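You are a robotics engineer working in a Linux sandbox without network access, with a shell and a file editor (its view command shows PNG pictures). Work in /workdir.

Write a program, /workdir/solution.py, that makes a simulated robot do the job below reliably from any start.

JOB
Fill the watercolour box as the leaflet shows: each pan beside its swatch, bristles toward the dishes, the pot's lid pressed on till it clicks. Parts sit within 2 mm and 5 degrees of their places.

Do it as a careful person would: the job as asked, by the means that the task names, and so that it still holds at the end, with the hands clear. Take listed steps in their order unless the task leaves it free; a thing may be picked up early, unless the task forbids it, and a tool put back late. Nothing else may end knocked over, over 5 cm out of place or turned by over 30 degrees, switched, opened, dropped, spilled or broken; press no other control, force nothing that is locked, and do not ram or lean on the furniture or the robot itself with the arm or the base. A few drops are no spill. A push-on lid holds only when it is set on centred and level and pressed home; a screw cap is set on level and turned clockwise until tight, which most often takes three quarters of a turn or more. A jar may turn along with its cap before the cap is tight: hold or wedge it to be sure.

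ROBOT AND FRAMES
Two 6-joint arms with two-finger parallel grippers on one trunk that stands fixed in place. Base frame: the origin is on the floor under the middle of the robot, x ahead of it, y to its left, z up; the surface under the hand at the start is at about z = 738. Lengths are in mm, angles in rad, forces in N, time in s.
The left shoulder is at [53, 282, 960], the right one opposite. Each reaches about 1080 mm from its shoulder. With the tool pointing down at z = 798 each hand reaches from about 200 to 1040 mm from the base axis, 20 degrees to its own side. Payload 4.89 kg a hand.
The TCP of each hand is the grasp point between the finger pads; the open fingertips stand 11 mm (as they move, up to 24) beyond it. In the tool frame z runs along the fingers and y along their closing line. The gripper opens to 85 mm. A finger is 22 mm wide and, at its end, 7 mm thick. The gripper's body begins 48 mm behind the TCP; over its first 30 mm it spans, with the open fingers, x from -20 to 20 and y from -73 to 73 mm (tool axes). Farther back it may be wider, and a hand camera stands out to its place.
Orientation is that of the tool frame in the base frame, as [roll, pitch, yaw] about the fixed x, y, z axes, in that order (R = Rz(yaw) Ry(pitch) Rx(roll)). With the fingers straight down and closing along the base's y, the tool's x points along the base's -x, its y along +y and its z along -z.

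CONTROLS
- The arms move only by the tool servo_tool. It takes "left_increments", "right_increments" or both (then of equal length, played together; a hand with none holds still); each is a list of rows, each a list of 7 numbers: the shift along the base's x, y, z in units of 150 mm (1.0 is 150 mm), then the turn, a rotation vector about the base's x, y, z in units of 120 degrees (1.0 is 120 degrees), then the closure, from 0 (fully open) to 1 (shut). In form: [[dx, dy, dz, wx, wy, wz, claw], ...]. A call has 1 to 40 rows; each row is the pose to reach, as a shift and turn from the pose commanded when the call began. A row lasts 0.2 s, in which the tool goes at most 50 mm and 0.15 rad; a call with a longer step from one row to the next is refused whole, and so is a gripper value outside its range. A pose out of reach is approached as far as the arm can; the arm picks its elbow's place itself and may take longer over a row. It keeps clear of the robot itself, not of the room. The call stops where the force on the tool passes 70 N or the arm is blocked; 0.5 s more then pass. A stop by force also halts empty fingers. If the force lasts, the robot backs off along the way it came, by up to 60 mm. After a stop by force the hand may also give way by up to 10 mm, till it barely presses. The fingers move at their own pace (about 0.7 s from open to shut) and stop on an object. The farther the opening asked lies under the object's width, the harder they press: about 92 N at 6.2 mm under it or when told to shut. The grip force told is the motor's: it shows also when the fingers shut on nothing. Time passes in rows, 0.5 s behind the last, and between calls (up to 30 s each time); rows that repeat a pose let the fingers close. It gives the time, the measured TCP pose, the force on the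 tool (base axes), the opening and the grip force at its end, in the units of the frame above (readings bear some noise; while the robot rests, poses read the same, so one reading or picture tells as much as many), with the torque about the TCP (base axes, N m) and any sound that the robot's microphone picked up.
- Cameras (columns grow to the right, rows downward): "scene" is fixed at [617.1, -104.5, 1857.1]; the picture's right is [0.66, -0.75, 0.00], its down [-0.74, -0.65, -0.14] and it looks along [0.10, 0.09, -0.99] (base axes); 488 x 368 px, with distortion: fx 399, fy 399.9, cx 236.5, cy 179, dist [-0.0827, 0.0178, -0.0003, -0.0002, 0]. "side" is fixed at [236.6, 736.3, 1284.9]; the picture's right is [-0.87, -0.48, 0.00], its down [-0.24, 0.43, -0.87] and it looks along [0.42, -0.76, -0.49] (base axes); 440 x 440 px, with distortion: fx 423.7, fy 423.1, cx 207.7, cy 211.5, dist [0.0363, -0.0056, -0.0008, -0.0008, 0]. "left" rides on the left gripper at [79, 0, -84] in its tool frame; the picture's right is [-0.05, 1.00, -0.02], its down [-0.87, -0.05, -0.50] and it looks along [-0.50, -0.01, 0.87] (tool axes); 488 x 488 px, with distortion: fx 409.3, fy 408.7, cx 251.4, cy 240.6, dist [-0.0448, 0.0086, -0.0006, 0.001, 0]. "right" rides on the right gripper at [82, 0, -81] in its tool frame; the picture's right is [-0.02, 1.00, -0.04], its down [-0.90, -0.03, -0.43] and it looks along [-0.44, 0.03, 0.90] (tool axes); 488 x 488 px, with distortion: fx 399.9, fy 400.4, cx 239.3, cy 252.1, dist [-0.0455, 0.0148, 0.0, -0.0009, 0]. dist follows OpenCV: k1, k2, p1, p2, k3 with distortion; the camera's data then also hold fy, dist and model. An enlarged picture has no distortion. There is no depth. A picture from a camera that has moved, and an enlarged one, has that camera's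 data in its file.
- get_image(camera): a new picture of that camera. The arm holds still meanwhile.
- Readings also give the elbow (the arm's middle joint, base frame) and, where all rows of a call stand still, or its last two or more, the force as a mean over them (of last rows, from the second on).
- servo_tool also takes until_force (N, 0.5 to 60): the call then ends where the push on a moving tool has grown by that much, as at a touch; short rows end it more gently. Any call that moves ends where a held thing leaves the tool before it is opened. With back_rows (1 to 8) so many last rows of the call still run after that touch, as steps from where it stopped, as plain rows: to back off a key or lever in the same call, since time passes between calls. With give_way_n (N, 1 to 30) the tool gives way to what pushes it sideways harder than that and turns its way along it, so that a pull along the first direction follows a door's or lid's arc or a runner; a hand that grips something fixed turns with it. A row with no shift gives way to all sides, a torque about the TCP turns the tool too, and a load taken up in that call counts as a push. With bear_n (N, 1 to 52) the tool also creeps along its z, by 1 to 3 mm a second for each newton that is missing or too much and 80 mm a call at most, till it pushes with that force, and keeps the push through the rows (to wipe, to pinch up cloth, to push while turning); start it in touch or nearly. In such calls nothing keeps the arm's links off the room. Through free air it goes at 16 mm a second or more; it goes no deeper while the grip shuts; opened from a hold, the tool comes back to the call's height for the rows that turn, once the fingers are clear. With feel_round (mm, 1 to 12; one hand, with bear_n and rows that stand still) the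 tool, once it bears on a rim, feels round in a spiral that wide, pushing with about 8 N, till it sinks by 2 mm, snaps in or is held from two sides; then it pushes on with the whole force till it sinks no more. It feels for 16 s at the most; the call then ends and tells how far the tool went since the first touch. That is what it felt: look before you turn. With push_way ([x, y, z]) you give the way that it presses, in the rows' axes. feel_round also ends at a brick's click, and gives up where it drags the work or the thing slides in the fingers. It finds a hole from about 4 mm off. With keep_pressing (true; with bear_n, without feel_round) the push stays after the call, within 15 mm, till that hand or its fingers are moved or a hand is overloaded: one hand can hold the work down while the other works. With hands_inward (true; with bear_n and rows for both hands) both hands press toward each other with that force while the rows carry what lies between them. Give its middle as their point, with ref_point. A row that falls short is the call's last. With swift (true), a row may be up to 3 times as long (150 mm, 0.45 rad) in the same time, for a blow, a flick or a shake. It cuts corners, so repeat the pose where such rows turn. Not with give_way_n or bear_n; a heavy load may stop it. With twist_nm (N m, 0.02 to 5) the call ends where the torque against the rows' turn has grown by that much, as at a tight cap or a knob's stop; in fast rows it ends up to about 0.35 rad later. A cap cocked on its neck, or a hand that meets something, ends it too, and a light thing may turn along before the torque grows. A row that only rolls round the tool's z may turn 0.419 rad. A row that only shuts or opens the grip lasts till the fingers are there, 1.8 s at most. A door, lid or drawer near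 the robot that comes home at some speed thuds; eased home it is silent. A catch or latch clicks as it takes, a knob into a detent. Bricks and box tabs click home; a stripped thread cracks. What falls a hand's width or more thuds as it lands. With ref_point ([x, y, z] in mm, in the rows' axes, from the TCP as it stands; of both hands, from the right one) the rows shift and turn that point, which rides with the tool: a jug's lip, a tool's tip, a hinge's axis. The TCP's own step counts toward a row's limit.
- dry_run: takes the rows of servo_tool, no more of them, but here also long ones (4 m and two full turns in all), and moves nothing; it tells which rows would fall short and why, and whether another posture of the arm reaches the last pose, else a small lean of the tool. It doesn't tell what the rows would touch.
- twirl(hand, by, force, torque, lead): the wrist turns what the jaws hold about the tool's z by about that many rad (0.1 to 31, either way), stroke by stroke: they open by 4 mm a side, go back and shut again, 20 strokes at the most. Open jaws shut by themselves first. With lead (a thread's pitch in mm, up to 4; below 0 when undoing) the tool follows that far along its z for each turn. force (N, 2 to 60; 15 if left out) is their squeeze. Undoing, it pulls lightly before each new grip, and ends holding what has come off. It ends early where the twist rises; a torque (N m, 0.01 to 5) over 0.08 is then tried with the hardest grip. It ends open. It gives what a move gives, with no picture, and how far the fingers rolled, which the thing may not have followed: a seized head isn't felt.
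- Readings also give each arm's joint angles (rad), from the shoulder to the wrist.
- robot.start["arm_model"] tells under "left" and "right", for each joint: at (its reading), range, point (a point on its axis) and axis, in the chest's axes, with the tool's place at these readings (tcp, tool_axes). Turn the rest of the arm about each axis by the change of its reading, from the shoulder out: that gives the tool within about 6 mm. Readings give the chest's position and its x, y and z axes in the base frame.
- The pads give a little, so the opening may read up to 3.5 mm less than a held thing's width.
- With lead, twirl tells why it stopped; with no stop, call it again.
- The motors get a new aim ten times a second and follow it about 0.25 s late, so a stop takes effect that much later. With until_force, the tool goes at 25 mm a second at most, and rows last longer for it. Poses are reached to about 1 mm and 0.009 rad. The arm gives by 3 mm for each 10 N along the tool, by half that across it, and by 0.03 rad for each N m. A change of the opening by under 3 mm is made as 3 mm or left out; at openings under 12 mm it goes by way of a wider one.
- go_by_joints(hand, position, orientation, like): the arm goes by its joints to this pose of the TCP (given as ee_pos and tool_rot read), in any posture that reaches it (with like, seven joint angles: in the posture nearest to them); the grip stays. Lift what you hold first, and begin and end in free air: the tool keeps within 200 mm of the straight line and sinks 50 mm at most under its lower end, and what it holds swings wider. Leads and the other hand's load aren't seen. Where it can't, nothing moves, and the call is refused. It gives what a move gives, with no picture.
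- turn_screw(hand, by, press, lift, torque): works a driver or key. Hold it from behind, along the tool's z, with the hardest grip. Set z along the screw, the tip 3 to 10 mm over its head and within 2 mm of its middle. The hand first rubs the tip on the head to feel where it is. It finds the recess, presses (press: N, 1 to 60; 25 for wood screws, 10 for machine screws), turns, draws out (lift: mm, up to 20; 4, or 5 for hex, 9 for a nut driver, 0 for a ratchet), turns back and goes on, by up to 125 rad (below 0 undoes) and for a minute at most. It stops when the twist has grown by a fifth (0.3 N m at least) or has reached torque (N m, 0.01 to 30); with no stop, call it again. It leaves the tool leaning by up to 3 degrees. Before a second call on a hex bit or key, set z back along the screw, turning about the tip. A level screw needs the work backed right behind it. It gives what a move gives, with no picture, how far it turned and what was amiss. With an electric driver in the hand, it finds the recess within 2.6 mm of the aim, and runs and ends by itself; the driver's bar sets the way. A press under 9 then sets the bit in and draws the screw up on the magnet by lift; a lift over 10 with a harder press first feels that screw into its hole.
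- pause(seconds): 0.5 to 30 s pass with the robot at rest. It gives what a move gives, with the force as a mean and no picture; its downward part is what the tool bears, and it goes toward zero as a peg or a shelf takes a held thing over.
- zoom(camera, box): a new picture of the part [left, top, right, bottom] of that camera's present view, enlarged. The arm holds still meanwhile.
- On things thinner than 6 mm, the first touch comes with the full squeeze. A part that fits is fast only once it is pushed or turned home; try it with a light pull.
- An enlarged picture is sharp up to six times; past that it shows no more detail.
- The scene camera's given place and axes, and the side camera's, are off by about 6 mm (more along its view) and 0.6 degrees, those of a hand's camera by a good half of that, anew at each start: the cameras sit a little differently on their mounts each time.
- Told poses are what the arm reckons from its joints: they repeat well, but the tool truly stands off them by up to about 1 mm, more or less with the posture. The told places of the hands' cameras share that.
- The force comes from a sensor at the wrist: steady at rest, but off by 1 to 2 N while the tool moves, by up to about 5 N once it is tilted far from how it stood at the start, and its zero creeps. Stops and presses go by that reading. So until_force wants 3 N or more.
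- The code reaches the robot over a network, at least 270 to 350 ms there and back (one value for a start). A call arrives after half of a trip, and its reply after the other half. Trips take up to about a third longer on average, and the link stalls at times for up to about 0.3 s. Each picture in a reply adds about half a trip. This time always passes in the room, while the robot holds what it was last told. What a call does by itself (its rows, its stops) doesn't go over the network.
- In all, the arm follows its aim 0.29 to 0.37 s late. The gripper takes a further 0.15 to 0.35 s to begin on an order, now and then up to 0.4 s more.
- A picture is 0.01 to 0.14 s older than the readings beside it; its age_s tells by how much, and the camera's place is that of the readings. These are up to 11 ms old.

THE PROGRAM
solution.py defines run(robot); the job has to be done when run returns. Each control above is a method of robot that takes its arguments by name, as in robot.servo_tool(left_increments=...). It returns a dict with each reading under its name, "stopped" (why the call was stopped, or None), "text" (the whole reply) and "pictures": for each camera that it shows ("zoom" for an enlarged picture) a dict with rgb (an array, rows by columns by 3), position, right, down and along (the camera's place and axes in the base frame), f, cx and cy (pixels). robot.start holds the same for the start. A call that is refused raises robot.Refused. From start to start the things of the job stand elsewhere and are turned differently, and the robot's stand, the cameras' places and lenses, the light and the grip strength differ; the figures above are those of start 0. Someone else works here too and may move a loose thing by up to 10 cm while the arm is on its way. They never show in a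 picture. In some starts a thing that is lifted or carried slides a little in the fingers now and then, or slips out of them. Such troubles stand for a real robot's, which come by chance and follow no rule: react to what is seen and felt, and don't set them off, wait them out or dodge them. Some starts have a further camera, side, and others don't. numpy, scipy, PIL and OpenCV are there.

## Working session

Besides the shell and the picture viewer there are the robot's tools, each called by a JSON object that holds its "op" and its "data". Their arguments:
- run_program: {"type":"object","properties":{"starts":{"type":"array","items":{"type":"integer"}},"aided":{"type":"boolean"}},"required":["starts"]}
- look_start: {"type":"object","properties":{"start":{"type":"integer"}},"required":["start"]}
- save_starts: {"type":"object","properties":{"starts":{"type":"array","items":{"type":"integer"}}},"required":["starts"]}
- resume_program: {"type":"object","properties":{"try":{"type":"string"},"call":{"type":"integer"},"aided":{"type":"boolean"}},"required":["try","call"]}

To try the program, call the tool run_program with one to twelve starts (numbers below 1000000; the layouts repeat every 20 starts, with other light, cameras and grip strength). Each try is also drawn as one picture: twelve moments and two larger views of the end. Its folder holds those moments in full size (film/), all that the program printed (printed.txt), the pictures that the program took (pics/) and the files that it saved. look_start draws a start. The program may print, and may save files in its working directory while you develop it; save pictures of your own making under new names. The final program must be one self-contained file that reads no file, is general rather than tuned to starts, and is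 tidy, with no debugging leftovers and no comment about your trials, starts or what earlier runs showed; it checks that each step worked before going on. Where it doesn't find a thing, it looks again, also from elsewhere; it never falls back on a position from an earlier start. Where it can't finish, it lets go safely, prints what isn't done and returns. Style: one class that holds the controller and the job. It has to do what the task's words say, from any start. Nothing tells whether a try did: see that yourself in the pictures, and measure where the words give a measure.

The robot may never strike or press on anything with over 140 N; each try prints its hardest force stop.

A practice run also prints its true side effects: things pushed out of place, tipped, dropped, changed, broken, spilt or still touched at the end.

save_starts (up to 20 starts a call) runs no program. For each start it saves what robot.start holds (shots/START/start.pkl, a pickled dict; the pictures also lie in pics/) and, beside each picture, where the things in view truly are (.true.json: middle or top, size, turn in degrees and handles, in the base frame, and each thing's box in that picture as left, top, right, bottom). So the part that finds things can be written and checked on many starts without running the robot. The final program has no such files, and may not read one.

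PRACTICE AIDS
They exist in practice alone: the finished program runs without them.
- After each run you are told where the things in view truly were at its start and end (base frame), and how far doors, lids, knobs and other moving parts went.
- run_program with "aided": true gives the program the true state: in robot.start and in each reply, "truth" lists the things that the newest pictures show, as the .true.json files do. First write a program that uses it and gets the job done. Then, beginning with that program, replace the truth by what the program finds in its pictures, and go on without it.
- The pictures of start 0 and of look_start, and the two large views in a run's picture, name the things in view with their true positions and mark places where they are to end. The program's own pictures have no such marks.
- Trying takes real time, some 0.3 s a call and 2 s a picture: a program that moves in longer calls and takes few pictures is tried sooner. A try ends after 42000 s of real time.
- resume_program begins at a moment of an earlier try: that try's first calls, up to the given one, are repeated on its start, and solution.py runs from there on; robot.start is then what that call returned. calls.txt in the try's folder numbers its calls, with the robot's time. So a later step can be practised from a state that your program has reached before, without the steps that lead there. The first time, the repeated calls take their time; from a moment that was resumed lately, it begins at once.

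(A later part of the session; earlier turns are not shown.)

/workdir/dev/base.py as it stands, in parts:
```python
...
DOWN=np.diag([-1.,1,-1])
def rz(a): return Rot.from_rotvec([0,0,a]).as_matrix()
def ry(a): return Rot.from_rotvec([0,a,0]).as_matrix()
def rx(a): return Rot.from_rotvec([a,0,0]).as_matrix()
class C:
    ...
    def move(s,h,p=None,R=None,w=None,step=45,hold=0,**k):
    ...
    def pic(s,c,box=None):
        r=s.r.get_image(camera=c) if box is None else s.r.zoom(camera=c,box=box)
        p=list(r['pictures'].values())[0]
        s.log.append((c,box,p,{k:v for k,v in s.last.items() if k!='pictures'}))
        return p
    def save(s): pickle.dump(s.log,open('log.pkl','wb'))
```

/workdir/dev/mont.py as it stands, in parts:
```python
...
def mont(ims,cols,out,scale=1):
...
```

View /workdir/v/a.png

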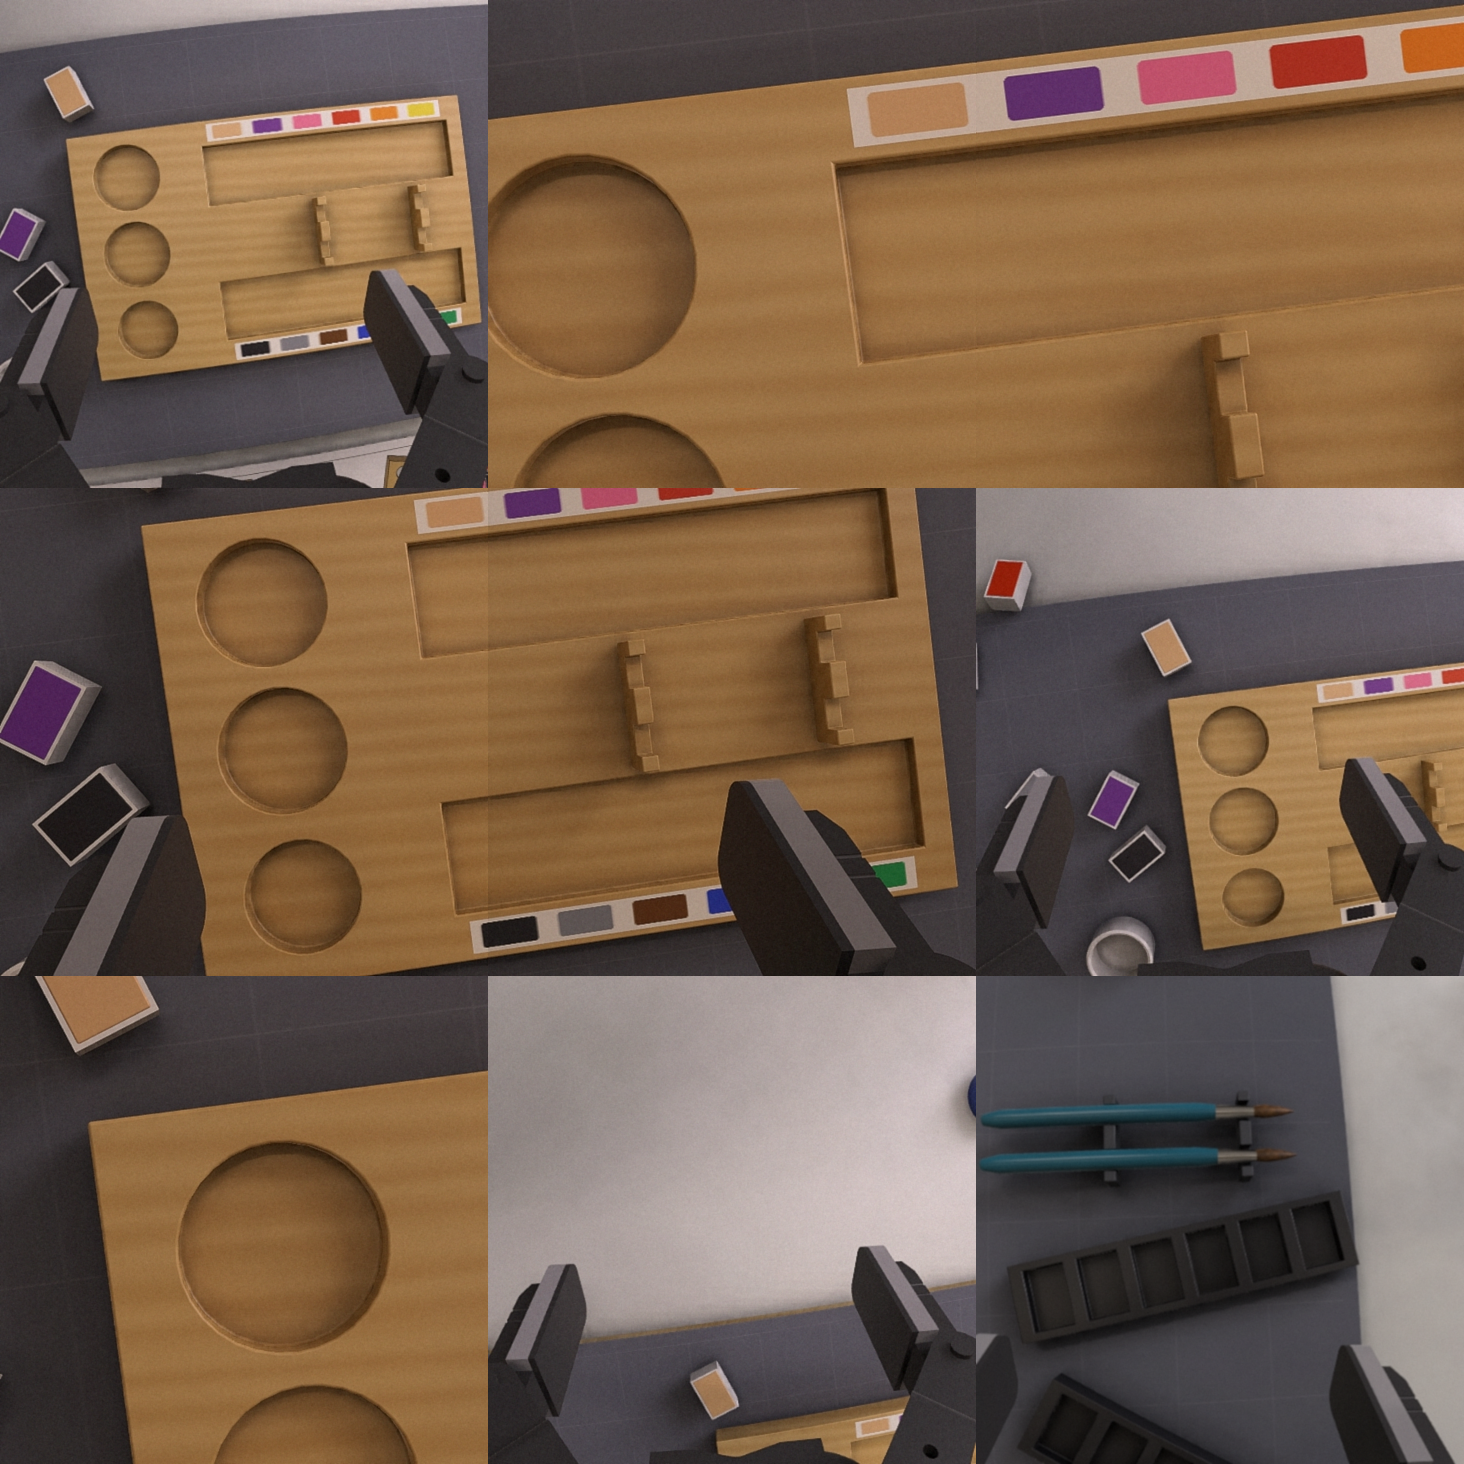

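View /workdir/v/b.png

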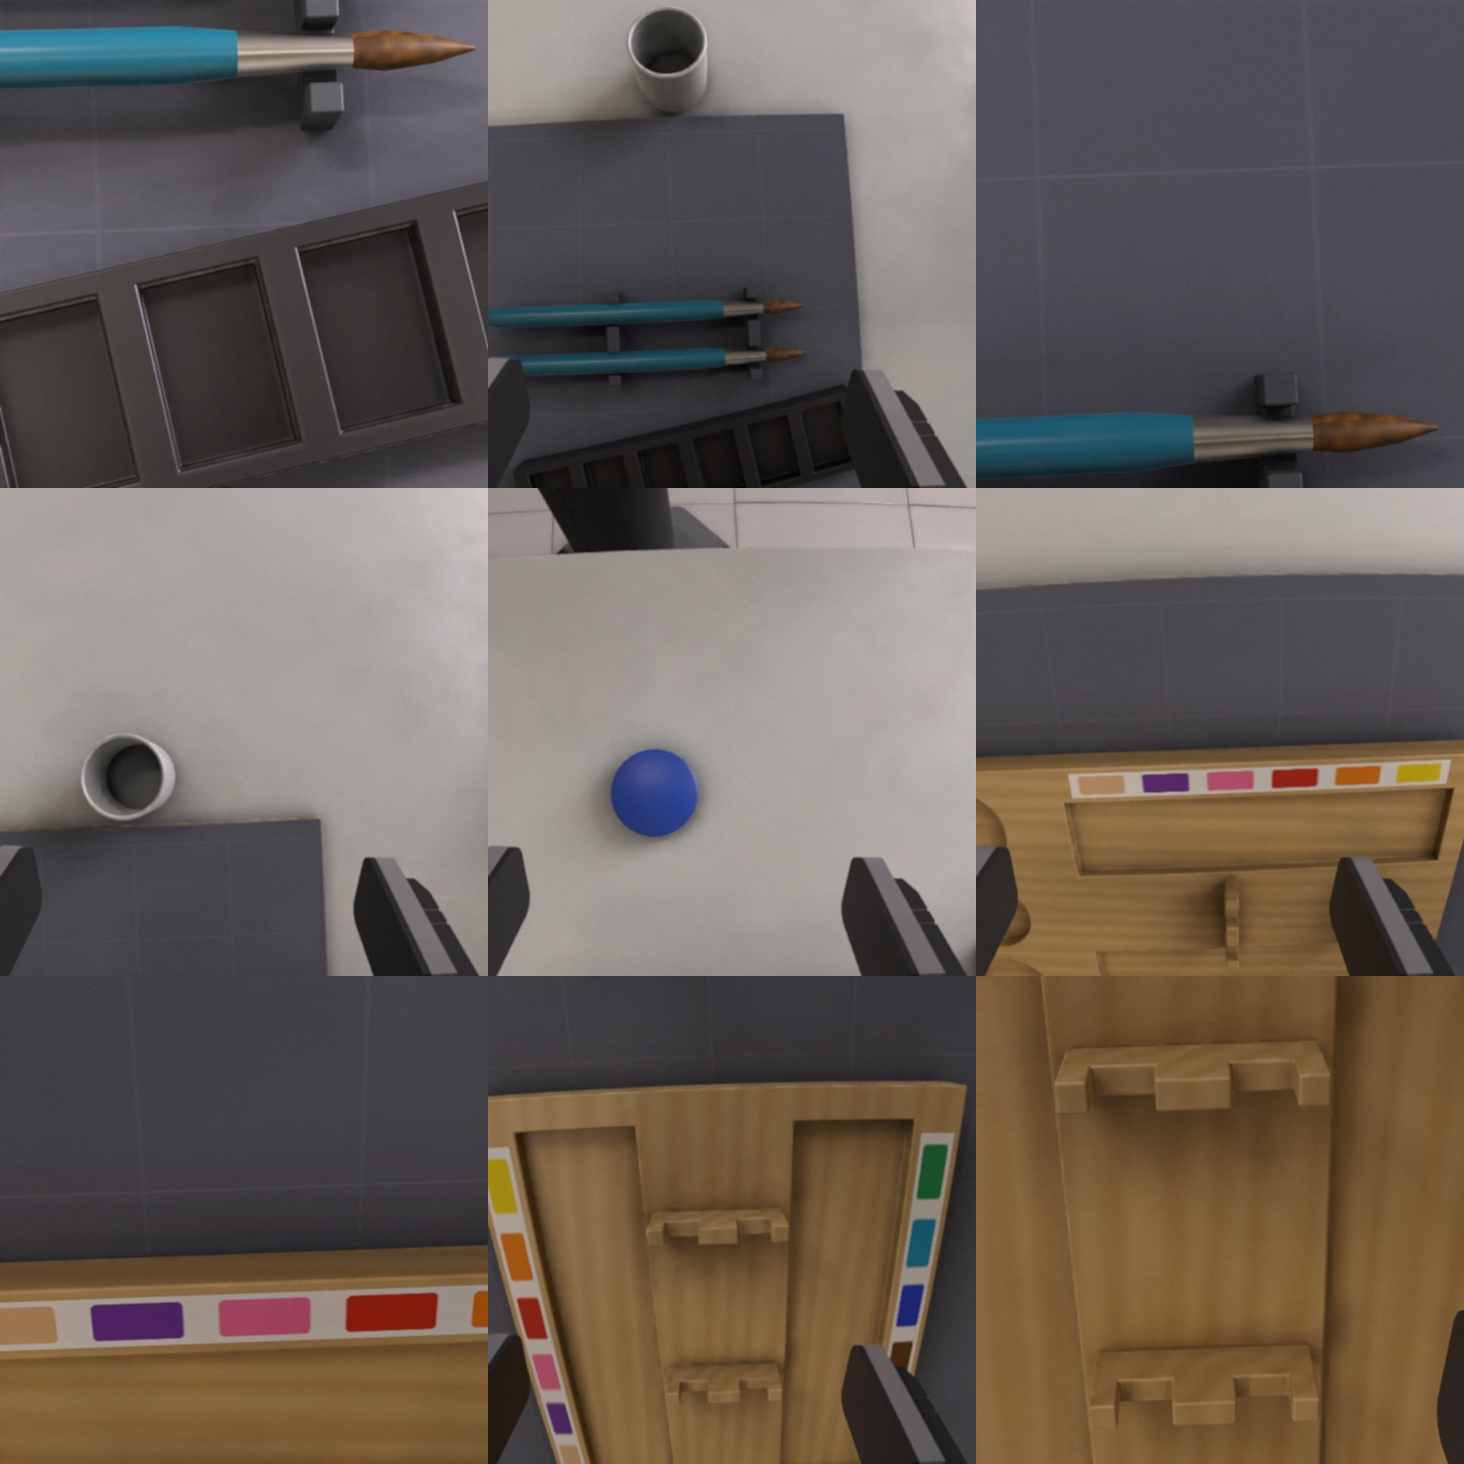

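{"op": "save_starts", "data": {"starts": [20,21,22,23,24,25,26,27,28,29,30,31,32,33,34,35,36,37,38,39]}}

```text
shots/20: start.pkl, pics/000_scene.true.json, pics/000_right.true.json, pics/000_left.true.json, pics/000_side.true.json
shots/21: start.pkl, pics/000_scene.true.json, pics/000_right.true.json, pics/000_left.true.json, pics/000_side.true.json
shots/22: start.pkl, pics/000_scene.true.json, pics/000_right.true.json, pics/000_left.true.json, pics/000_side.true.json
shots/23: start.pkl, pics/000_scene.true.json, pics/000_right.true.json, pics/000_left.true.json, pics/000_side.true.json
shots/24: start.pkl, pics/000_scene.true.json, pics/000_right.true.json, pics/000_left.true.json, pics/000_side.true.json
shots/25: start.pkl, pics/000_scene.true.json, pics/000_right.true.json, pics/000_left.true.json, pics/000_side.true.json
shots/26: start.pkl, pics/000_scene.true.json, pics/000_right.true.json, pics/000_left.true.json, pics/000_side.true.json
shots/27: start.pkl, pics/000_scene.true.json, pics/000_right.true.json, pics/000_left.true.json, pics/000_side.true.json
shots/28: start.pkl, pics/000_scene.true.json, pics/000_right.true.json, pics/000_left.true.json, pics/000_side.true.json
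shots/29: start.pkl, pics/000_scene.true.json, pics/000_right.true.json, pics/000_left.true.json, pics/000_side.true.json
shots/30: start.pkl, pics/000_scene.true.json, pics/000_right.true.json, pics/000_left.true.json, pics/000_side.true.json
shots/31: start.pkl, pics/000_scene.true.json, pics/000_right.true.json, pics/000_left.true.json, pics/000_side.true.json
shots/32: start.pkl, pics/000_scene.true.json, pics/000_right.true.json, pics/000_left.true.json, pics/000_side.true.json
shots/33: start.pkl, pics/000_scene.true.json, pics/000_right.true.json, pics/000_left.true.json, pics/000_side.true.json
shots/34: start.pkl, pics/000_scene.true.json, pics/000_right.true.json, pics/000_left.true.json, pics/000_side.true.json
shots/35: start.pkl, pics/000_scene.true.json, pics/000_right.true.json, pics/000_left.true.json, pics/000_side.true.json
shots/36: start.pkl, pics/000_scene.true.json, pics/000_right.true.json, pics/000_left.true.json, pics/000_side.true.json
shots/37: start.pkl, pics/000_scene.true.json, pics/000_right.true.json, pics/000_left.true.json, pics/000_side.true.json
shots/38: start.pkl, pics/000_scene.true.json, pics/000_right.true.json, pics/000_left.true.json, pics/000_side.true.json
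shots/39: start.pkl, pics/000_scene.true.json, pics/000_right.true.json, pics/000_left.true.json, pics/000_side.true.json
```

```bash
cd /workdir; cat > dev/geo.py <<'E'
import numpy as np, cv2
def proj(p,X):
    X=np.asarray(X,float); d=X-np.array(p['position'])
    z=d@np.array(p['along']); x=d@np.array(p['right'])/z; y=d@np.array(p['down'])/z
    if 'dist' in p:
        k1,k2,p1,p2,k3=p['dist']; r=x*x+y*y; g=1+k1*r+k2*r*r
        x,y=x*g+2*p1*x*y+p2*(r+2*x*x),y*g+p1*(r+2*y*y)+2*p2*x*y
    return np.stack([p['f']*x+p['cx'],p.get('fy',p['f'])*y+p['cy']],-1)
def ortho(p,x0,x1,y0,y1,z,res):
    xs=np.arange(x1,x0,-res); ys=np.arange(y1,y0,-res)
    X=np.stack([*np.meshgrid(xs,ys,indexing='ij'),np.full((len(xs),len(ys)),z)],-1)
    uv=proj(p,X).astype(np.float32)
    return cv2.remap(p['rgb'],uv[...,0],uv[...,1],cv2.INTER_CUBIC)
E
python3 - <<'E'
import json,pickle,sys
sys.path.insert(0,'dev')
from geo import *; from mont import mont
ims=[]
for s in range(40):
    t=json.load(open(f'shots/{s}/pics/000_scene.true.json'))['things']
    d=pickle.load(open(f'shots/{s}/start.pkl','rb'))
    z=[x for x in t if 'dish' in x['name']][0]['foot_top_z'][0]
    o=ortho(d['pictures']['scene'],300,1100,-650,650,z+12,2.5)
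    f=o.astype(float)+1; m=((f[...,0]-f[...,2])/f.sum(2)>0.1)&(f[...,1]>f[...,2])
    m=cv2.morphologyEx(m.astype(np.uint8),cv2.MORPH_CLOSE,np.ones((5,5)))
    out=[]
    for c in cv2.findContours(m,cv2.RETR_LIST,cv2.CHAIN_APPROX_NONE)[0]:
        (u,v),(w,h),a=cv2.minAreaRect(c)
        if 140<min(w,h)*2.5<190 and 230<max(w,h)*2.5<290: out.append((round(1100-v*2.5),round(650-u*2.5),round((a+45)%90-45),round(min(w,h)*2.5),round(max(w,h)*2.5)))
    print(s,z,out,t[0]['centre'],t[0]['size'][0],t[2]['centre'],[(x['name'][:5],x['tilt']) for x in t if x['tilt']],len(d['pictures']))
    ims.append(o[...,::-1])
mont([ims[i] for i in (1,21,2,22,5,25,10,30,14,34,19,39)],2,'v/a.png')
E
```

```text
0 748.0 [(698, -41, 0, 165, 268)] [842.0, 276.0, 755.0] 171.0 [646.0, -219.0, 756.0] [] 4
1 746.0 [(630, 533, 6, 163, 241), (796, -86, 1, 180, 286)] [952.0, 240.0, 753.0] 171.0 [801.0, -310.0, 754.0] [('beige', 180)] 4
2 748.0 [(636, 37, 2, 178, 287)] [760.0, 328.0, 755.0] 175.0 [456.0, -105.0, 751.0] [('blue ', 24), ('beige', 90)] 4
3 756.0 [] [793.0, 374.0, 763.0] 173.0 [545.0, -178.0, 754.0] [('purpl', 90)] 4
4 755.0 [(662, 124, -4, 180, 287)] [803.0, 438.0, 761.0] 175.0 [649.0, -145.0, 763.0] [('pan r', 7), ('red p', 19)] 4
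5 741.0 [(807, -53, 4, 179, 289)] [971.0, 283.0, 748.0] 174.0 [613.0, -175.0, 739.0] [] 4
6 756.0 [(698, -51, 0, 175, 278)] [795.0, 233.0, 763.0] 172.0 [556.0, -298.0, 764.0] [] 4
7 757.0 [(667, -33, 5, 175, 282)] [838.0, 322.0, 763.0] 173.0 [440.0, -230.0, 755.0] [] 4
8 745.0 [(754, -20, 5, 171, 274)] [897.0, 227.0, 752.0] 167.0 [718.0, -264.0, 753.0] [] 4
9 756.0 [] [846.0, 195.0, 763.0] 172.0 [454.0, -206.0, 754.0] [('pan r', 7)] 4
10 740.0 [] [945.0, 324.0, 745.0] 175.0 [774.0, -397.0, 748.0] [('pan r', 5), ('black', 90), ('beige', 20)] 4
11 744.0 [(683, -1, -7, 179, 286)] [797.0, 261.0, 751.0] 175.0 [666.0, -199.0, 752.0] [('pan r', 7)] 4
12 748.0 [(682, -157, 4, 166, 273)] [816.0, 121.0, 755.0] 164.0 [459.0, -351.0, 746.0] [('beige', 90)] 4
13 744.0 [(639, -154, 2, 171, 277)] [808.0, 222.0, 751.0] 173.0 [682.0, -505.0, 752.0] [] 4
14 747.0 [(809, -69, -3, 155, 257)] [870.0, 221.0, 754.0] 165.0 [630.0, -236.0, 745.0] [('red p', 21), ('brown', 90)] 4
15 741.0 [] [822.0, 280.0, 746.0] 174.0 [529.0, -247.0, 739.0] [('pan r', 5)] 4
16 754.0 [(792, 35, 2, 169, 270)] [970.0, 356.0, 757.0] 165.0 [582.0, -114.0, 752.0] [('pan r', 9)] 4
17 754.0 [(676, -55, 0, 172, 275)] [770.0, 226.0, 761.0] 168.0 [530.0, -389.0, 762.0] [] 4
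18 740.0 [(700, 56, -4, 173, 279)] [822.0, 357.0, 747.0] 172.0 [603.0, -227.0, 748.0] [('red p', 23)] 4
19 749.0 [(670, -62, -4, 168, 272)] [784.0, 205.0, 756.0] 163.0 [573.0, -344.0, 757.0] [] 4
20 748.0 [] [842.0, 276.0, 755.0] 171.0 [646.0, -219.0, 756.0] [] 4
21 746.0 [(699, -475, -4, 150, 289)] [952.0, 240.0, 753.0] 171.0 [801.0, -310.0, 754.0] [('beige', 90)] 4
22 748.0 [(626, 40, 2, 175, 281)] [760.0, 328.0, 755.0] 175.0 [455.0, -105.0, 751.0] [('blue ', 23), ('beige', 90)] 4
23 756.0 [(718, -29, -6, 177, 283)] [793.0, 374.0, 763.0] 173.0 [546.0, -178.0, 754.0] [('purpl', 90)] 4
24 755.0 [(652, 110, -3, 178, 287)] [803.0, 438.0, 761.0] 175.0 [649.0, -145.0, 763.0] [('pan r', 7), ('red p', 19)] 4
25 741.0 [] [971.0, 283.0, 748.0] 174.0 [613.0, -175.0, 739.0] [] 4
26 756.0 [(686, -55, 1, 179, 289)] [795.0, 233.0, 763.0] 172.0 [556.0, -298.0, 764.0] [] 4
27 757.0 [(659, -21, 5, 177, 286)] [838.0, 322.0, 763.0] 173.0 [440.0, -230.0, 755.0] [] 4
28 745.0 [(752, -28, 6, 171, 274)] [897.0, 227.0, 752.0] 167.0 [718.0, -264.0, 753.0] [] 4
29 756.0 [(657, -69, 4, 173, 279)] [846.0, 195.0, 763.0] 172.0 [454.0, -206.0, 754.0] [('pan r', 7)] 4
30 740.0 [(784, 7, -4, 177, 287)] [945.0, 323.0, 745.0] 175.0 [774.0, -397.0, 748.0] [('pan r', 5), ('black', 90), ('beige', 21)] 4
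31 744.0 [(684, 10, -7, 179, 290)] [797.0, 261.0, 751.0] 175.0 [666.0, -199.0, 752.0] [('pan r', 7)] 4
32 748.0 [(685, -147, 4, 171, 269)] [816.0, 122.0, 755.0] 164.0 [459.0, -351.0, 746.0] [('beige', 22)] 4
33 744.0 [(642, -133, 2, 175, 282)] [808.0, 222.0, 751.0] 173.0 [682.0, -505.0, 752.0] [] 4
34 747.0 [(806, -67, -4, 169, 272)] [870.0, 221.0, 754.0] 165.0 [630.0, -236.0, 745.0] [('red p', 21), ('brown', 90), ('purpl', 90)] 4
35 741.0 [(689, -77, -7, 178, 287)] [822.0, 280.0, 746.0] 174.0 [529.0, -247.0, 739.0] [('pan r', 5)] 4
36 754.0 [(789, 47, 1, 168, 269)] [970.0, 356.0, 757.0] 165.0 [582.0, -114.0, 752.0] [('pan r', 9)] 4
37 754.0 [(663, -40, 0, 170, 275)] [770.0, 226.0, 761.0] 168.0 [530.0, -389.0, 762.0] [] 4
38 740.0 [(714, 53, -4, 174, 282)] [822.0, 357.0, 747.0] 172.0 [603.0, -227.0, 748.0] [('red p', 24)] 4
39 749.0 [(679, -84, -4, 164, 266)] [784.0, 205.0, 756.0] 163.0 [572.0, -344.0, 757.0] [] 4
```

View /workdir/v/a.png

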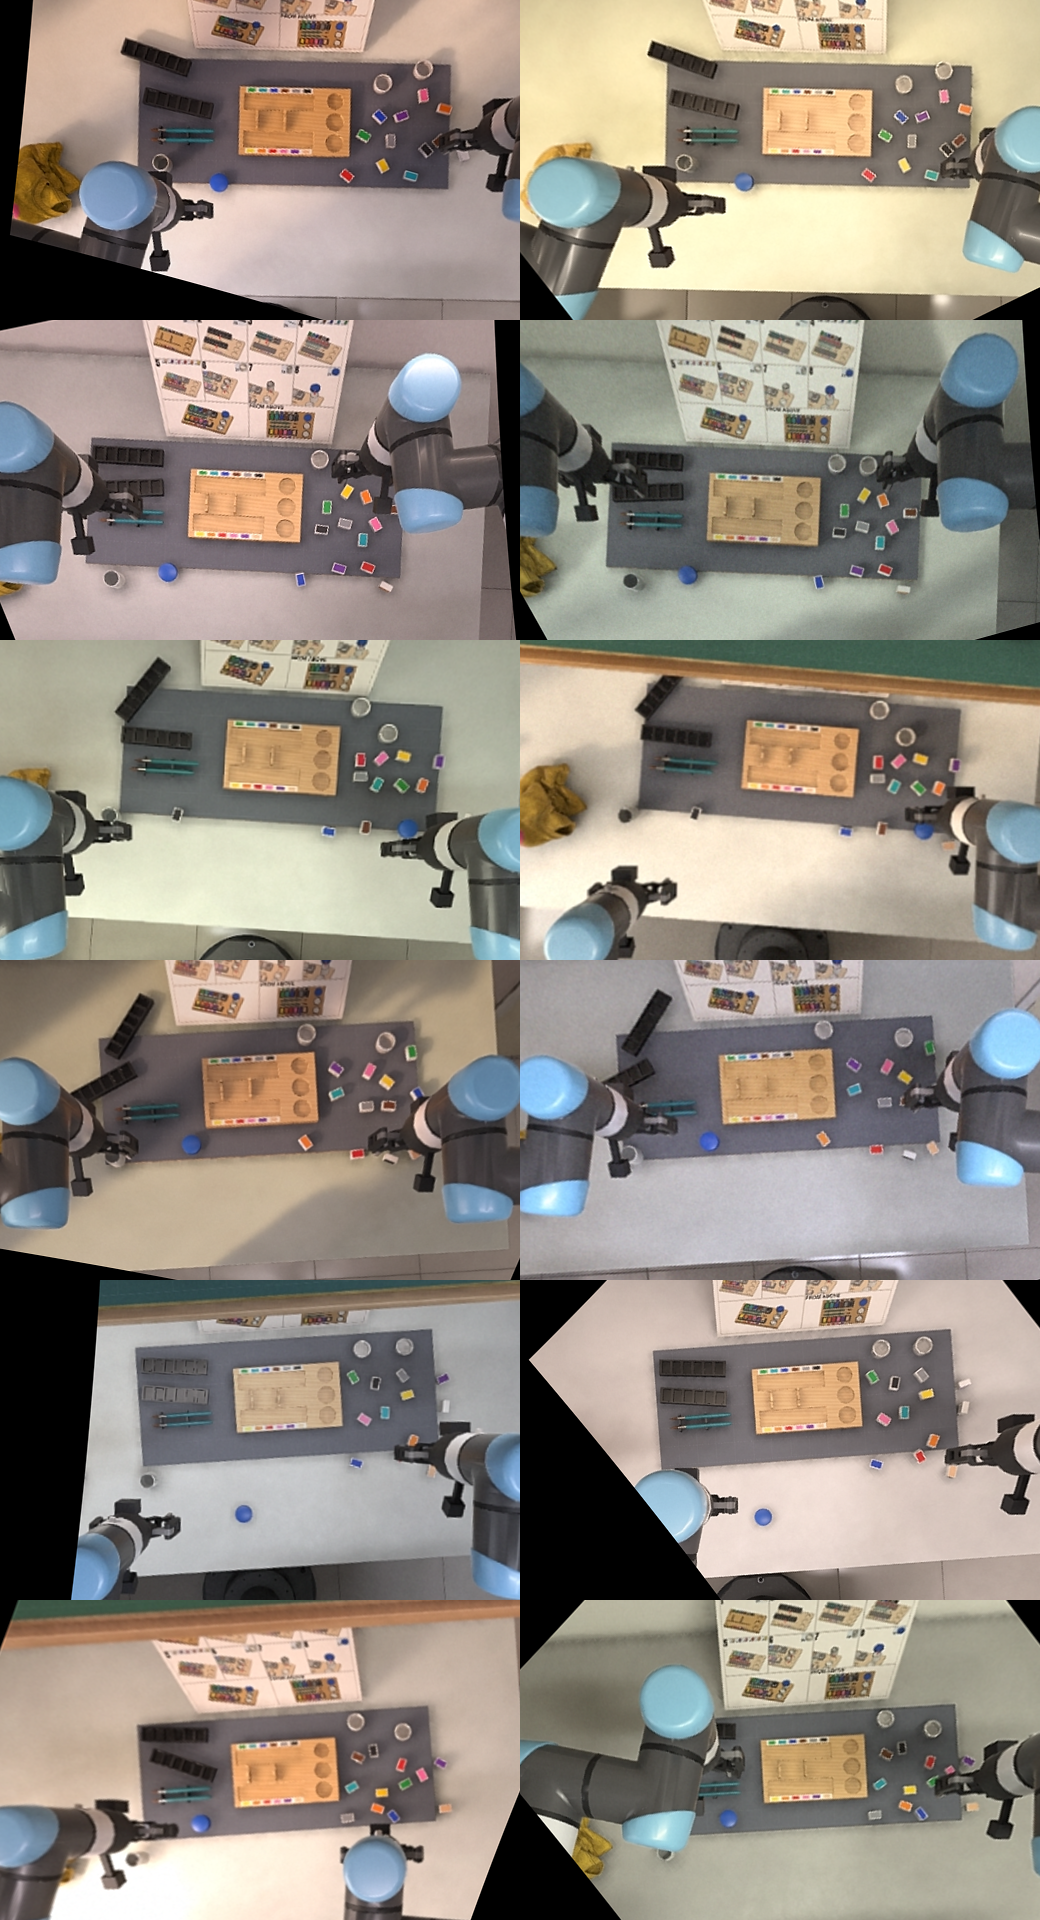

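```bash
cd /workdir; cat dev/base.py > solution.py; cat >> solution.py <<'E'
def run(robot):
    c=C(robot)
    B=np.array([707,55,752.])
    def view(h,tgt,yaw,tilt,roll,d,boxes):
        R=rz(np.radians(yaw))@ry(np.radians(tilt))@rx(np.radians(roll))@DOWN
        a=R@np.array([-.42,0,.907]); cam=np.array(tgt)-a*d
        c.move(h,cam-R@np.array([80,0,-82]),R)
        for b in boxes: c.pic(h,b)
    c.move('left',[500,450,1000]); c.move('right',[500,-450,1000])
    for h,sg in (('left',1),('right',-1)):
        for yaw,tilt,roll,d in [(0,0,0,300),(0,15,0,260),(0,-15,0,240),(45*sg,0,0,240),(90*sg,0,0,240),(0,0,0,200),(-45*sg,0,0,240),(-90*sg,0,0,240),(-90*sg,20,0,240),(-135*sg,0,0,240),(0,0,-20*sg,240),(0,0,12*sg,240)]:
            view(h,B+[0,30,0],yaw,tilt,roll,d,[None,[122,90,366,334]])
        c.move(h,[450,0,900],DOWN)
        for w in (85,60,40,25,12,0):
            c.move(h,w=w); c.pic(h)
        c.pic(h,[150,290,346,486])
        for d in ([.3,0,0],[.3,0,0],[.3,0,0],[-.5,0,0],[-.5,0,0],[0,.5,0],[0,.5,0],[0,-1,0],[0,0,-1],[0,0,-5],[0,0,0]):
            c.move(h,c.p[h]+d)
        for w in (0,30,45,85):
            c.move(h,[450,0,770],w=w)
            r=c.move(h,[450,0,735],step=1.5,until_force=4)
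            r=robot.pause(seconds=0.5); print('P',r[h+'_ee_pos'],r[h+'_wrist_force'])
        c.move(h,[450,0,900])
        c.move(h,[500,450*sg,1000],DOWN)
    c.save()
E
```

```text
(no output)
```

{"op": "run_program", "data": {"starts": [18], "aided": true}}

```text
start 18: the program ran to its end; ended at 215 s after 152 calls; force stops 0; side effects: none; picture: runs/006_start18/film.png
truly, at the start (base frame, mm): pan rail middle [822.0, 357.0, 747.0], turned 64.0 degrees; pan rail middle [709.0, 351.0, 747.0], turned 105.0 degrees; blue paint pan middle [603.0, -227.0, 748.0], turned -92.0 degrees; red paint pan middle [552.0, -193.0, 743.0], turned 82.0 degrees; black paint pan middle [732.0, -118.0, 748.0], turned -143.0 degrees; beige paint pan middle [600.0, -91.0, 748.0], turned 114.0 degrees; yellow paint pan middle [779.0, -277.0, 748.0], turned -59.0 degrees; teal paint pan middle [695.0, -259.0, 748.0], turned -145.0 degrees; pink paint pan middle [752.0, -233.0, 748.0], turned 23.0 degrees; brown paint pan middle [641.0, -341.0, 748.0], turned -48.0 degrees; green paint pan middle [679.0, -302.0, 748.0], turned -33.0 degrees; grey paint pan middle [691.0, -182.0, 748.0], turned -132.0 degrees; orange paint pan middle [750.0, -188.0, 748.0], turned 80.0 degrees; purple paint pan middle [695.0, -130.0, 748.0], turned -121.0 degrees; paint dish middle [800.0, -134.0, 750.0], turned 95.0 degrees; paint dish middle [875.0, -206.0, 750.0], turned -119.0 degrees
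truly, at the end (base frame, mm): pan rail middle [822.0, 357.0, 747.0], turned 64.0 degrees; pan rail middle [709.0, 351.0, 747.0], turned 105.0 degrees; blue paint pan middle [603.0, -227.0, 748.0], turned -92.0 degrees; red paint pan middle [552.0, -193.0, 743.0], turned 82.0 degrees; black paint pan middle [732.0, -118.0, 748.0], turned -143.0 degrees; beige paint pan middle [600.0, -91.0, 748.0], turned 114.0 degrees; yellow paint pan middle [779.0, -277.0, 748.0], turned -59.0 degrees; teal paint pan middle [695.0, -259.0, 748.0], turned -145.0 degrees; pink paint pan middle [752.0, -233.0, 748.0], turned 23.0 degrees; brown paint pan middle [641.0, -341.0, 748.0], turned -48.0 degrees; green paint pan middle [679.0, -302.0, 748.0], turned -33.0 degrees; grey paint pan middle [691.0, -182.0, 748.0], turned -132.0 degrees; orange paint pan middle [750.0, -188.0, 748.0], turned 80.0 degrees; purple paint pan middle [695.0, -130.0, 748.0], turned -121.0 degrees; paint dish middle [800.0, -134.0, 750.0], turned 95.0 degrees; paint dish middle [875.0, -206.0, 750.0], turned -119.0 degrees
46, 1.937, 1.571, -0.375]
left_elbow: [19.9, 396.8, 1383.1]
right_ee_pos: [450.5, 0.3, 752.2]
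right_tool_rot: [3.142, -0.003, -3.141]
right_wrist_force: [0.5, 0.0, 1.0]
right_moment: [0.02, 0.07, 0.02]
right_width: 44.9
right_finger_force: 0.1
right_joint angles: [0.586, 0.581, 0.0, 1.95, 2.527, 1.569, 0.586]
right_elbow: [250.1, -284.9, 1315.0]
right joints allow a turn about the tool's z of: [2.443, -3.491]
chest position: [-0.0, -0.3, 960.0]
chest axes: [[1.0, 0.0, 0.0], [0.0, 1.0, 0.0], [0.0, 0.0, 1.0]]
stopped in row 15 (right hand): the force on the tool changed by as much as was asked; the commanded pose now lies on the row's line, as far along as the tool got
P [450.5, 0.3, 752.2] [0.4, 0.1, 0.3]
right to [450.   0. 770.] got [449.0, -0.5, 769.9] [3.142, -0.003, -3.141] w 84.7 0.0 F [0.2, 0.2, -0.1] t 203.2 None [] [0.586, 0.543, 0.0, 1.948, 2.487, 1.569, 0.586]
right to [450.   0. 735.] got [449.8, -0.6, 741.6] [3.142, -0.003, -3.141] w 84.7 0.1 F [-0.1, 0.3, 0.8] t 208.6 stopped in row 23 (right hand): the force on the tool changed by as much as was asked; the commanded pose now lies on the row's line, as far along as the tool got [] [0.585, 0.6, 0.0, 1.957, 2.555, 1.569, 0.586]
t: 208.6
left_ee_pos: [499.8, 450.5, 1000.1]
left_tool_rot: [-3.141, 0.0, -3.14]
left_wrist_force: [1.1, -0.4, 0.7]
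left_moment: [0.05, 0.13, 0.01]
left_width: 84.7
left_finger_force: 0.1
left_joint angles: [-0.377, -0.108, 0.0, 2.046, 1.937, 1.571, -0.375]
left_elbow: [19.9, 396.8, 1383.1]
right_ee_pos: [449.8, -0.6, 741.6]
right_tool_rot: [3.142, -0.003, -3.141]
right_wrist_force: [-0.1, 0.3, 0.8]
right_moment: [-0.03, -0.01, 0.02]
right_width: 84.7
right_finger_force: 0.1
right_joint angles: [0.585, 0.6, 0.0, 1.957, 2.555, 1.569, 0.586]
right_elbow: [257.0, -281.0, 1310.0]
right joints allow a turn about the tool's z of: [2.443, -3.491]
chest position: [-0.0, -0.3, 960.0]
chest axes: [[1.0, 0.0, 0.0], [0.0, 1.0, 0.0], [0.0, 0.0, 1.0]]
stopped in row 23 (right hand): the force on the tool changed by as much as was asked; the commanded pose now lies on the row's line, as far along as the tool got
P [449.8, -0.6, 741.6] [0.2, 0.2, 0.9]
right to [450.   0. 900.] got [449.3, -0.4, 899.7] [3.142, -0.003, 3.14] w 84.7 0.1 F [0.0, 0.1, -0.5] t 211.8 None [] [0.586, 0.319, 0.0, 1.852, 2.169, 1.569, 0.586]
right to [ 500. -450. 1000.] got [499.9, -450.3, 999.7] [3.138, -0.001, 3.141] w 84.7 0.0 F [0.2, 0.4, 0.1] t 214.9 None [] [-0.379, -0.108, 0.0, 2.046, 1.936, 1.569, -0.379]
```

```bash
cd /workdir; grep -E "^(left|right) to|^P |^stopped|^The|ended" $(ls -d runs/* | tail -1)/printed.txt | sed -e 's/\[\] .*//' | cut -c1-210 | head -62
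```

```text
left to [ 500.  450. 1000.] got [499.8, 450.8, 999.9] [-3.138, 0.002, 3.141] w 85.3 0.0 F [0.8, -0.5, 0.3] t 2.0 None 
right to [ 500. -450. 1000.] got [499.7, -450.1, 999.3] [3.138, 0.005, -3.142] w 85.3 0.1 F [0.1, -0.2, -0.2] t 4.3 None 
left to [661.   85.  942.1] got [661.3, 86.0, 943.0] [-3.141, 0.0, -3.142] w 85.3 0.1 F [0.1, 0.0, 0.3] t 7.8 None 
left to [718.6  85.  908.1] got [718.6, 85.8, 908.6] [-3.136, -0.262, 3.14] w 85.3 0.1 F [-0.5, 0.1, 1.6] t 11.0 None 
left to [651.8  85.  877.7] got [651.1, 85.4, 877.8] [-3.138, 0.263, -3.142] w 85.3 0.0 F [0.3, 0.2, 0.0] t 13.8 None 
left to [692.3  70.3 887.7] got [691.9, 70.5, 887.9] [3.14, 0.0, -2.356] w 85.3 0.2 F [0.1, 0.1, 0.7] t 16.9 None 
left to [707.   64.2 887.7] got [706.8, 64.3, 887.8] [3.138, 0.003, -1.569] w 85.3 0.0 F [-0.6, 0.2, 0.7] t 20.1 None 
left to [703.   85.  851.4] got [702.7, 85.4, 851.2] [-3.142, -0.002, 3.14] w 85.3 0.1 F [-0.5, 0.0, 0.9] t 24.5 None 
left to [692.3  99.7 887.7] got [691.8, 99.8, 888.6] [-3.14, 0.004, 2.36] w 85.3 0.1 F [0.3, -0.7, 0.6] t 27.6 None 
left to [707.  105.8 887.7] got [706.4, 105.5, 888.3] [-3.14, 0.003, 1.571] w 85.3 0.0 F [-0.5, 0.7, 0.9] t 30.8 None 
left to [707.   58.1 886.6] got [707.1, 58.1, 887.4] [-3.14, -0.347, 1.569] w 85.3 0.1 F [-1.8, -1.5, 0.3] t 33.4 None 
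left to [721.7  99.7 887.7] got [721.8, 99.7, 888.1] [-3.142, 0.0, 0.782] w 85.3 0.0 F [0.8, -0.6, 1.3] t 36.8 None 
left to [686.2 131.4 879.5] got [685.9, 131.5, 879.8] [-2.794, 0.002, -3.14] w 85.3 0.1 F [1.6, 0.4, 0.3] t 42.1 None 
left to [686.2  56.8 884.7] got [686.1, 57.3, 885.0] [2.932, 0.002, -3.138] w 85.3 0.1 F [-0.9, -0.3, 0.6] t 45.2 None 
left to [450.   0. 900.] got [450.8, -0.3, 900.0] [-3.141, -0.002, -3.14] w 85.3 0.1 F [0.0, -0.1, 0.7] t 49.2 None 
left to [450.   0. 900.] got [450.9, -0.3, 900.0] [-3.141, 0.0, -3.14] w 85.3 0.1 F [0.0, -0.5, 0.6] t 50.4 None 
left to [450.   0. 900.] got [450.9, -0.3, 900.0] [-3.141, 0.0, -3.14] w 60.5 0.1 F [0.0, -0.3, 0.5] t 52.6 None 
left to [450.   0. 900.] got [450.9, -0.3, 900.0] [-3.141, 0.0, -3.14] w 40.5 0.0 F [0.2, -0.2, 0.7] t 54.9 None 
left to [450.   0. 900.] got [450.9, -0.3, 900.0] [-3.141, 0.0, -3.14] w 25.2 0.0 F [0.1, -0.3, 0.6] t 56.8 None 
left to [450.   0. 900.] got [450.9, -0.3, 900.0] [-3.141, 0.0, -3.14] w 12.2 0.0 F [-0.1, -0.3, 0.6] t 59.0 None 
left to [450.   0. 900.] got [450.9, -0.3, 900.0] [-3.141, 0.0, -3.14] w 0.0 32.5 F [0.1, -0.3, 0.5] t 61.1 None 
left to [450.3   0.  900. ] got [450.9, -0.3, 900.0] [-3.141, 0.0, -3.14] w 0.0 31.9 F [0.2, -0.4, 0.6] t 63.3 None 
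left to [450.6   0.  900. ] got [450.9, -0.3, 900.0] [-3.141, 0.0, -3.14] w 0.0 32.3 F [0.2, -0.4, 0.7] t 64.4 None 
left to [450.9   0.  900. ] got [451.7, -0.1, 900.2] [-3.141, 0.0, -3.14] w 0.0 32.5 F [-0.4, 0.0, 0.5] t 65.5 None 
left to [450.4   0.  900. ] got [450.8, -0.3, 900.2] [-3.141, 0.0, -3.14] w 0.0 32.5 F [0.6, -0.5, 0.5] t 66.7 None 
left to [449.9   0.  900. ] got [450.8, -0.3, 900.2] [-3.141, 0.0, -3.14] w 0.0 32.8 F [0.5, -0.7, 0.4] t 67.9 None 
left to [4.499e+02 5.000e-01 9.000e+02] got [450.6, 0.7, 900.2] [-3.141, 0.0, -3.14] w 0.0 32.5 F [0.6, -1.0, 0.5] t 69.0 None 
left to [449.9   1.  900. ] got [450.6, 0.7, 900.2] [-3.141, 0.0, -3.14] w 0.0 32.5 F [0.5, -1.1, 0.5] t 70.1 None 
left to [449.9   0.  900. ] got [450.8, -0.2, 900.0] [3.14, 0.0, -3.14] w 0.0 32.2 F [0.4, -0.9, 0.8] t 71.4 None 
left to [449.9   0.  899. ] got [450.8, -0.2, 899.0] [-3.141, 0.0, -3.14] w 0.0 32.5 F [0.2, -1.0, 0.2] t 72.5 None 
left to [449.9   0.  894. ] got [451.0, -0.3, 894.0] [-3.141, 0.0, -3.14] w 0.0 32.2 F [0.6, -0.1, 1.1] t 73.7 None 
left to [449.9   0.  894. ] got [450.9, -0.2, 893.9] [-3.141, 0.0, -3.14] w 0.0 33.0 F [0.6, -0.3, 1.1] t 75.0 None 
left to [450.   0. 770.] got [450.0, 0.2, 769.4] [3.14, -0.002, -3.14] w 0.0 33.0 F [0.5, -0.1, 1.1] t 76.6 None 
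left to [450.   0. 735.] got [450.9, -0.3, 754.4] [-3.141, -0.002, -3.14] w 0.0 33.0 F [0.7, 0.2, 1.9] t 80.0 stopped in row 13 (left hand): the force on the tool changed by as much as was asked; the commanded 
stopped in row 13 (left hand): the force on the tool changed by as much as was asked; the commanded pose now lies on the row's line, as far along as the tool got
P [451.0, -0.3, 754.4] [0.8, 0.2, 1.5]
left to [450.   0. 770.] got [449.8, 0.6, 769.7] [-3.141, 0.0, -3.14] w 29.9 0.2 F [0.1, 0.2, 0.4] t 83.2 None 
left to [450.   0. 735.] got [450.1, 0.3, 754.0] [-3.141, 0.0, -3.14] w 29.9 0.0 F [0.1, -0.1, 1.4] t 86.7 stopped in row 13 (left hand): the force on the tool changed by as much as was asked; the commanded pos
stopped in row 13 (left hand): the force on the tool changed by as much as was asked; the commanded pose now lies on the row's line, as far along as the tool got
P [450.1, 0.3, 754.0] [0.1, 0.0, 1.0]
left to [450.   0. 770.] got [449.7, 0.0, 769.6] [-3.141, 0.0, -3.14] w 44.9 0.1 F [0.3, 0.4, 0.2] t 89.9 None 
left to [450.   0. 735.] got [449.8, -0.2, 752.2] [-3.141, 0.0, -3.14] w 44.9 0.1 F [1.0, 0.2, 1.8] t 93.7 stopped in row 15 (left hand): the force on the tool changed by as much as was asked; the commanded pos
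stopped in row 15 (left hand): the force on the tool changed by as much as was asked; the commanded pose now lies on the row's line, as far along as the tool got
P [449.8, -0.2, 752.2] [0.9, 0.2, 1.8]
left to [450.   0. 770.] got [449.8, 0.0, 769.8] [-3.141, 0.0, -3.14] w 84.7 0.1 F [0.3, -0.3, 0.1] t 96.7 None 
left to [450.   0. 735.] got [449.9, -0.1, 741.3] [-3.141, 0.0, -3.14] w 84.7 0.0 F [0.0, 0.0, 1.7] t 102.0 stopped in row 22 (left hand): the force on the tool changed by as much as was asked; the commanded po
stopped in row 22 (left hand): the force on the tool changed by as much as was asked; the commanded pose now lies on the row's line, as far along as the tool got
P [449.9, -0.2, 741.4] [0.4, -0.2, 1.6]
left to [450.   0. 900.] got [449.5, 0.9, 900.4] [-3.141, 0.0, -3.14] w 84.7 0.1 F [0.1, -0.7, 0.6] t 105.1 None 
left to [ 500.  450. 1000.] got [499.3, 450.7, 1000.1] [-3.138, 0.0, -3.14] w 84.7 0.1 F [0.8, -0.2, 1.0] t 108.2 None 
right to [661.   85.  942.1] got [660.5, 84.6, 941.8] [3.14, 0.0, 3.14] w 85.3 0.1 F [-0.1, 0.5, 0.0] t 112.6 None 
right to [718.6  85.  908.1] got [717.9, 85.1, 908.6] [3.14, -0.262, -3.14] w 85.3 0.1 F [0.0, 1.2, -0.3] t 115.8 None 
right to [651.8  85.  877.7] got [651.8, 85.5, 878.0] [-3.14, 0.265, -3.14] w 85.3 0.0 F [0.2, -0.4, 0.2] t 118.5 None 
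right to [692.3  99.7 887.7] got [691.7, 99.9, 887.6] [-3.136, -0.003, 2.351] w 85.3 0.1 F [0.2, 0.5, 0.1] t 121.7 None 
right to [707.  105.8 887.7] got [707.3, 106.1, 887.9] [3.14, -0.004, 1.565] w 85.3 0.0 F [0.3, 0.3, 0.0] t 124.7 None 
right to [703.   85.  851.4] got [702.9, 85.9, 851.1] [3.141, 0.002, -3.142] w 85.3 0.0 F [0.2, 0.3, 0.1] t 129.1 None 
right to [692.3  70.3 887.7] got [691.7, 70.7, 888.0] [3.14, 0.006, -2.354] w 85.3 0.0 F [0.4, 0.6, 0.1] t 132.2 None 
right to [707.   64.2 887.7] got [706.8, 64.7, 887.6] [-3.14, -0.002, -1.574] w 85.3 0.0 F [0.0, -0.1, 0.0] t 135.2 None 
right to [707.  111.9 886.6] got [706.9, 112.8, 886.6] [-3.138, -0.345, -1.576] w 85.3 0.0 F [-0.1, 0.0, 0.5] t 137.7 None 
right to [721.7  70.3 887.7] got [721.4, 70.5, 887.7] [-3.14, 0.002, -0.789] w 85.3 0.0 F [0.5, 0.3, -0.1] t 141.3 None 
right to [686.2  38.6 879.5] got [686.0, 39.1, 879.6] [2.792, -0.003, 3.14] w 85.3 0.0 F [0.1, 0.7, -0.2] t 146.9 None 
right to [686.2 113.2 884.7] got [686.7, 113.1, 884.7] [-2.932, -0.002, 3.14] w 85.3 0.1 F [-0.5, 0.1, 0.1] t 150.6 None 
```

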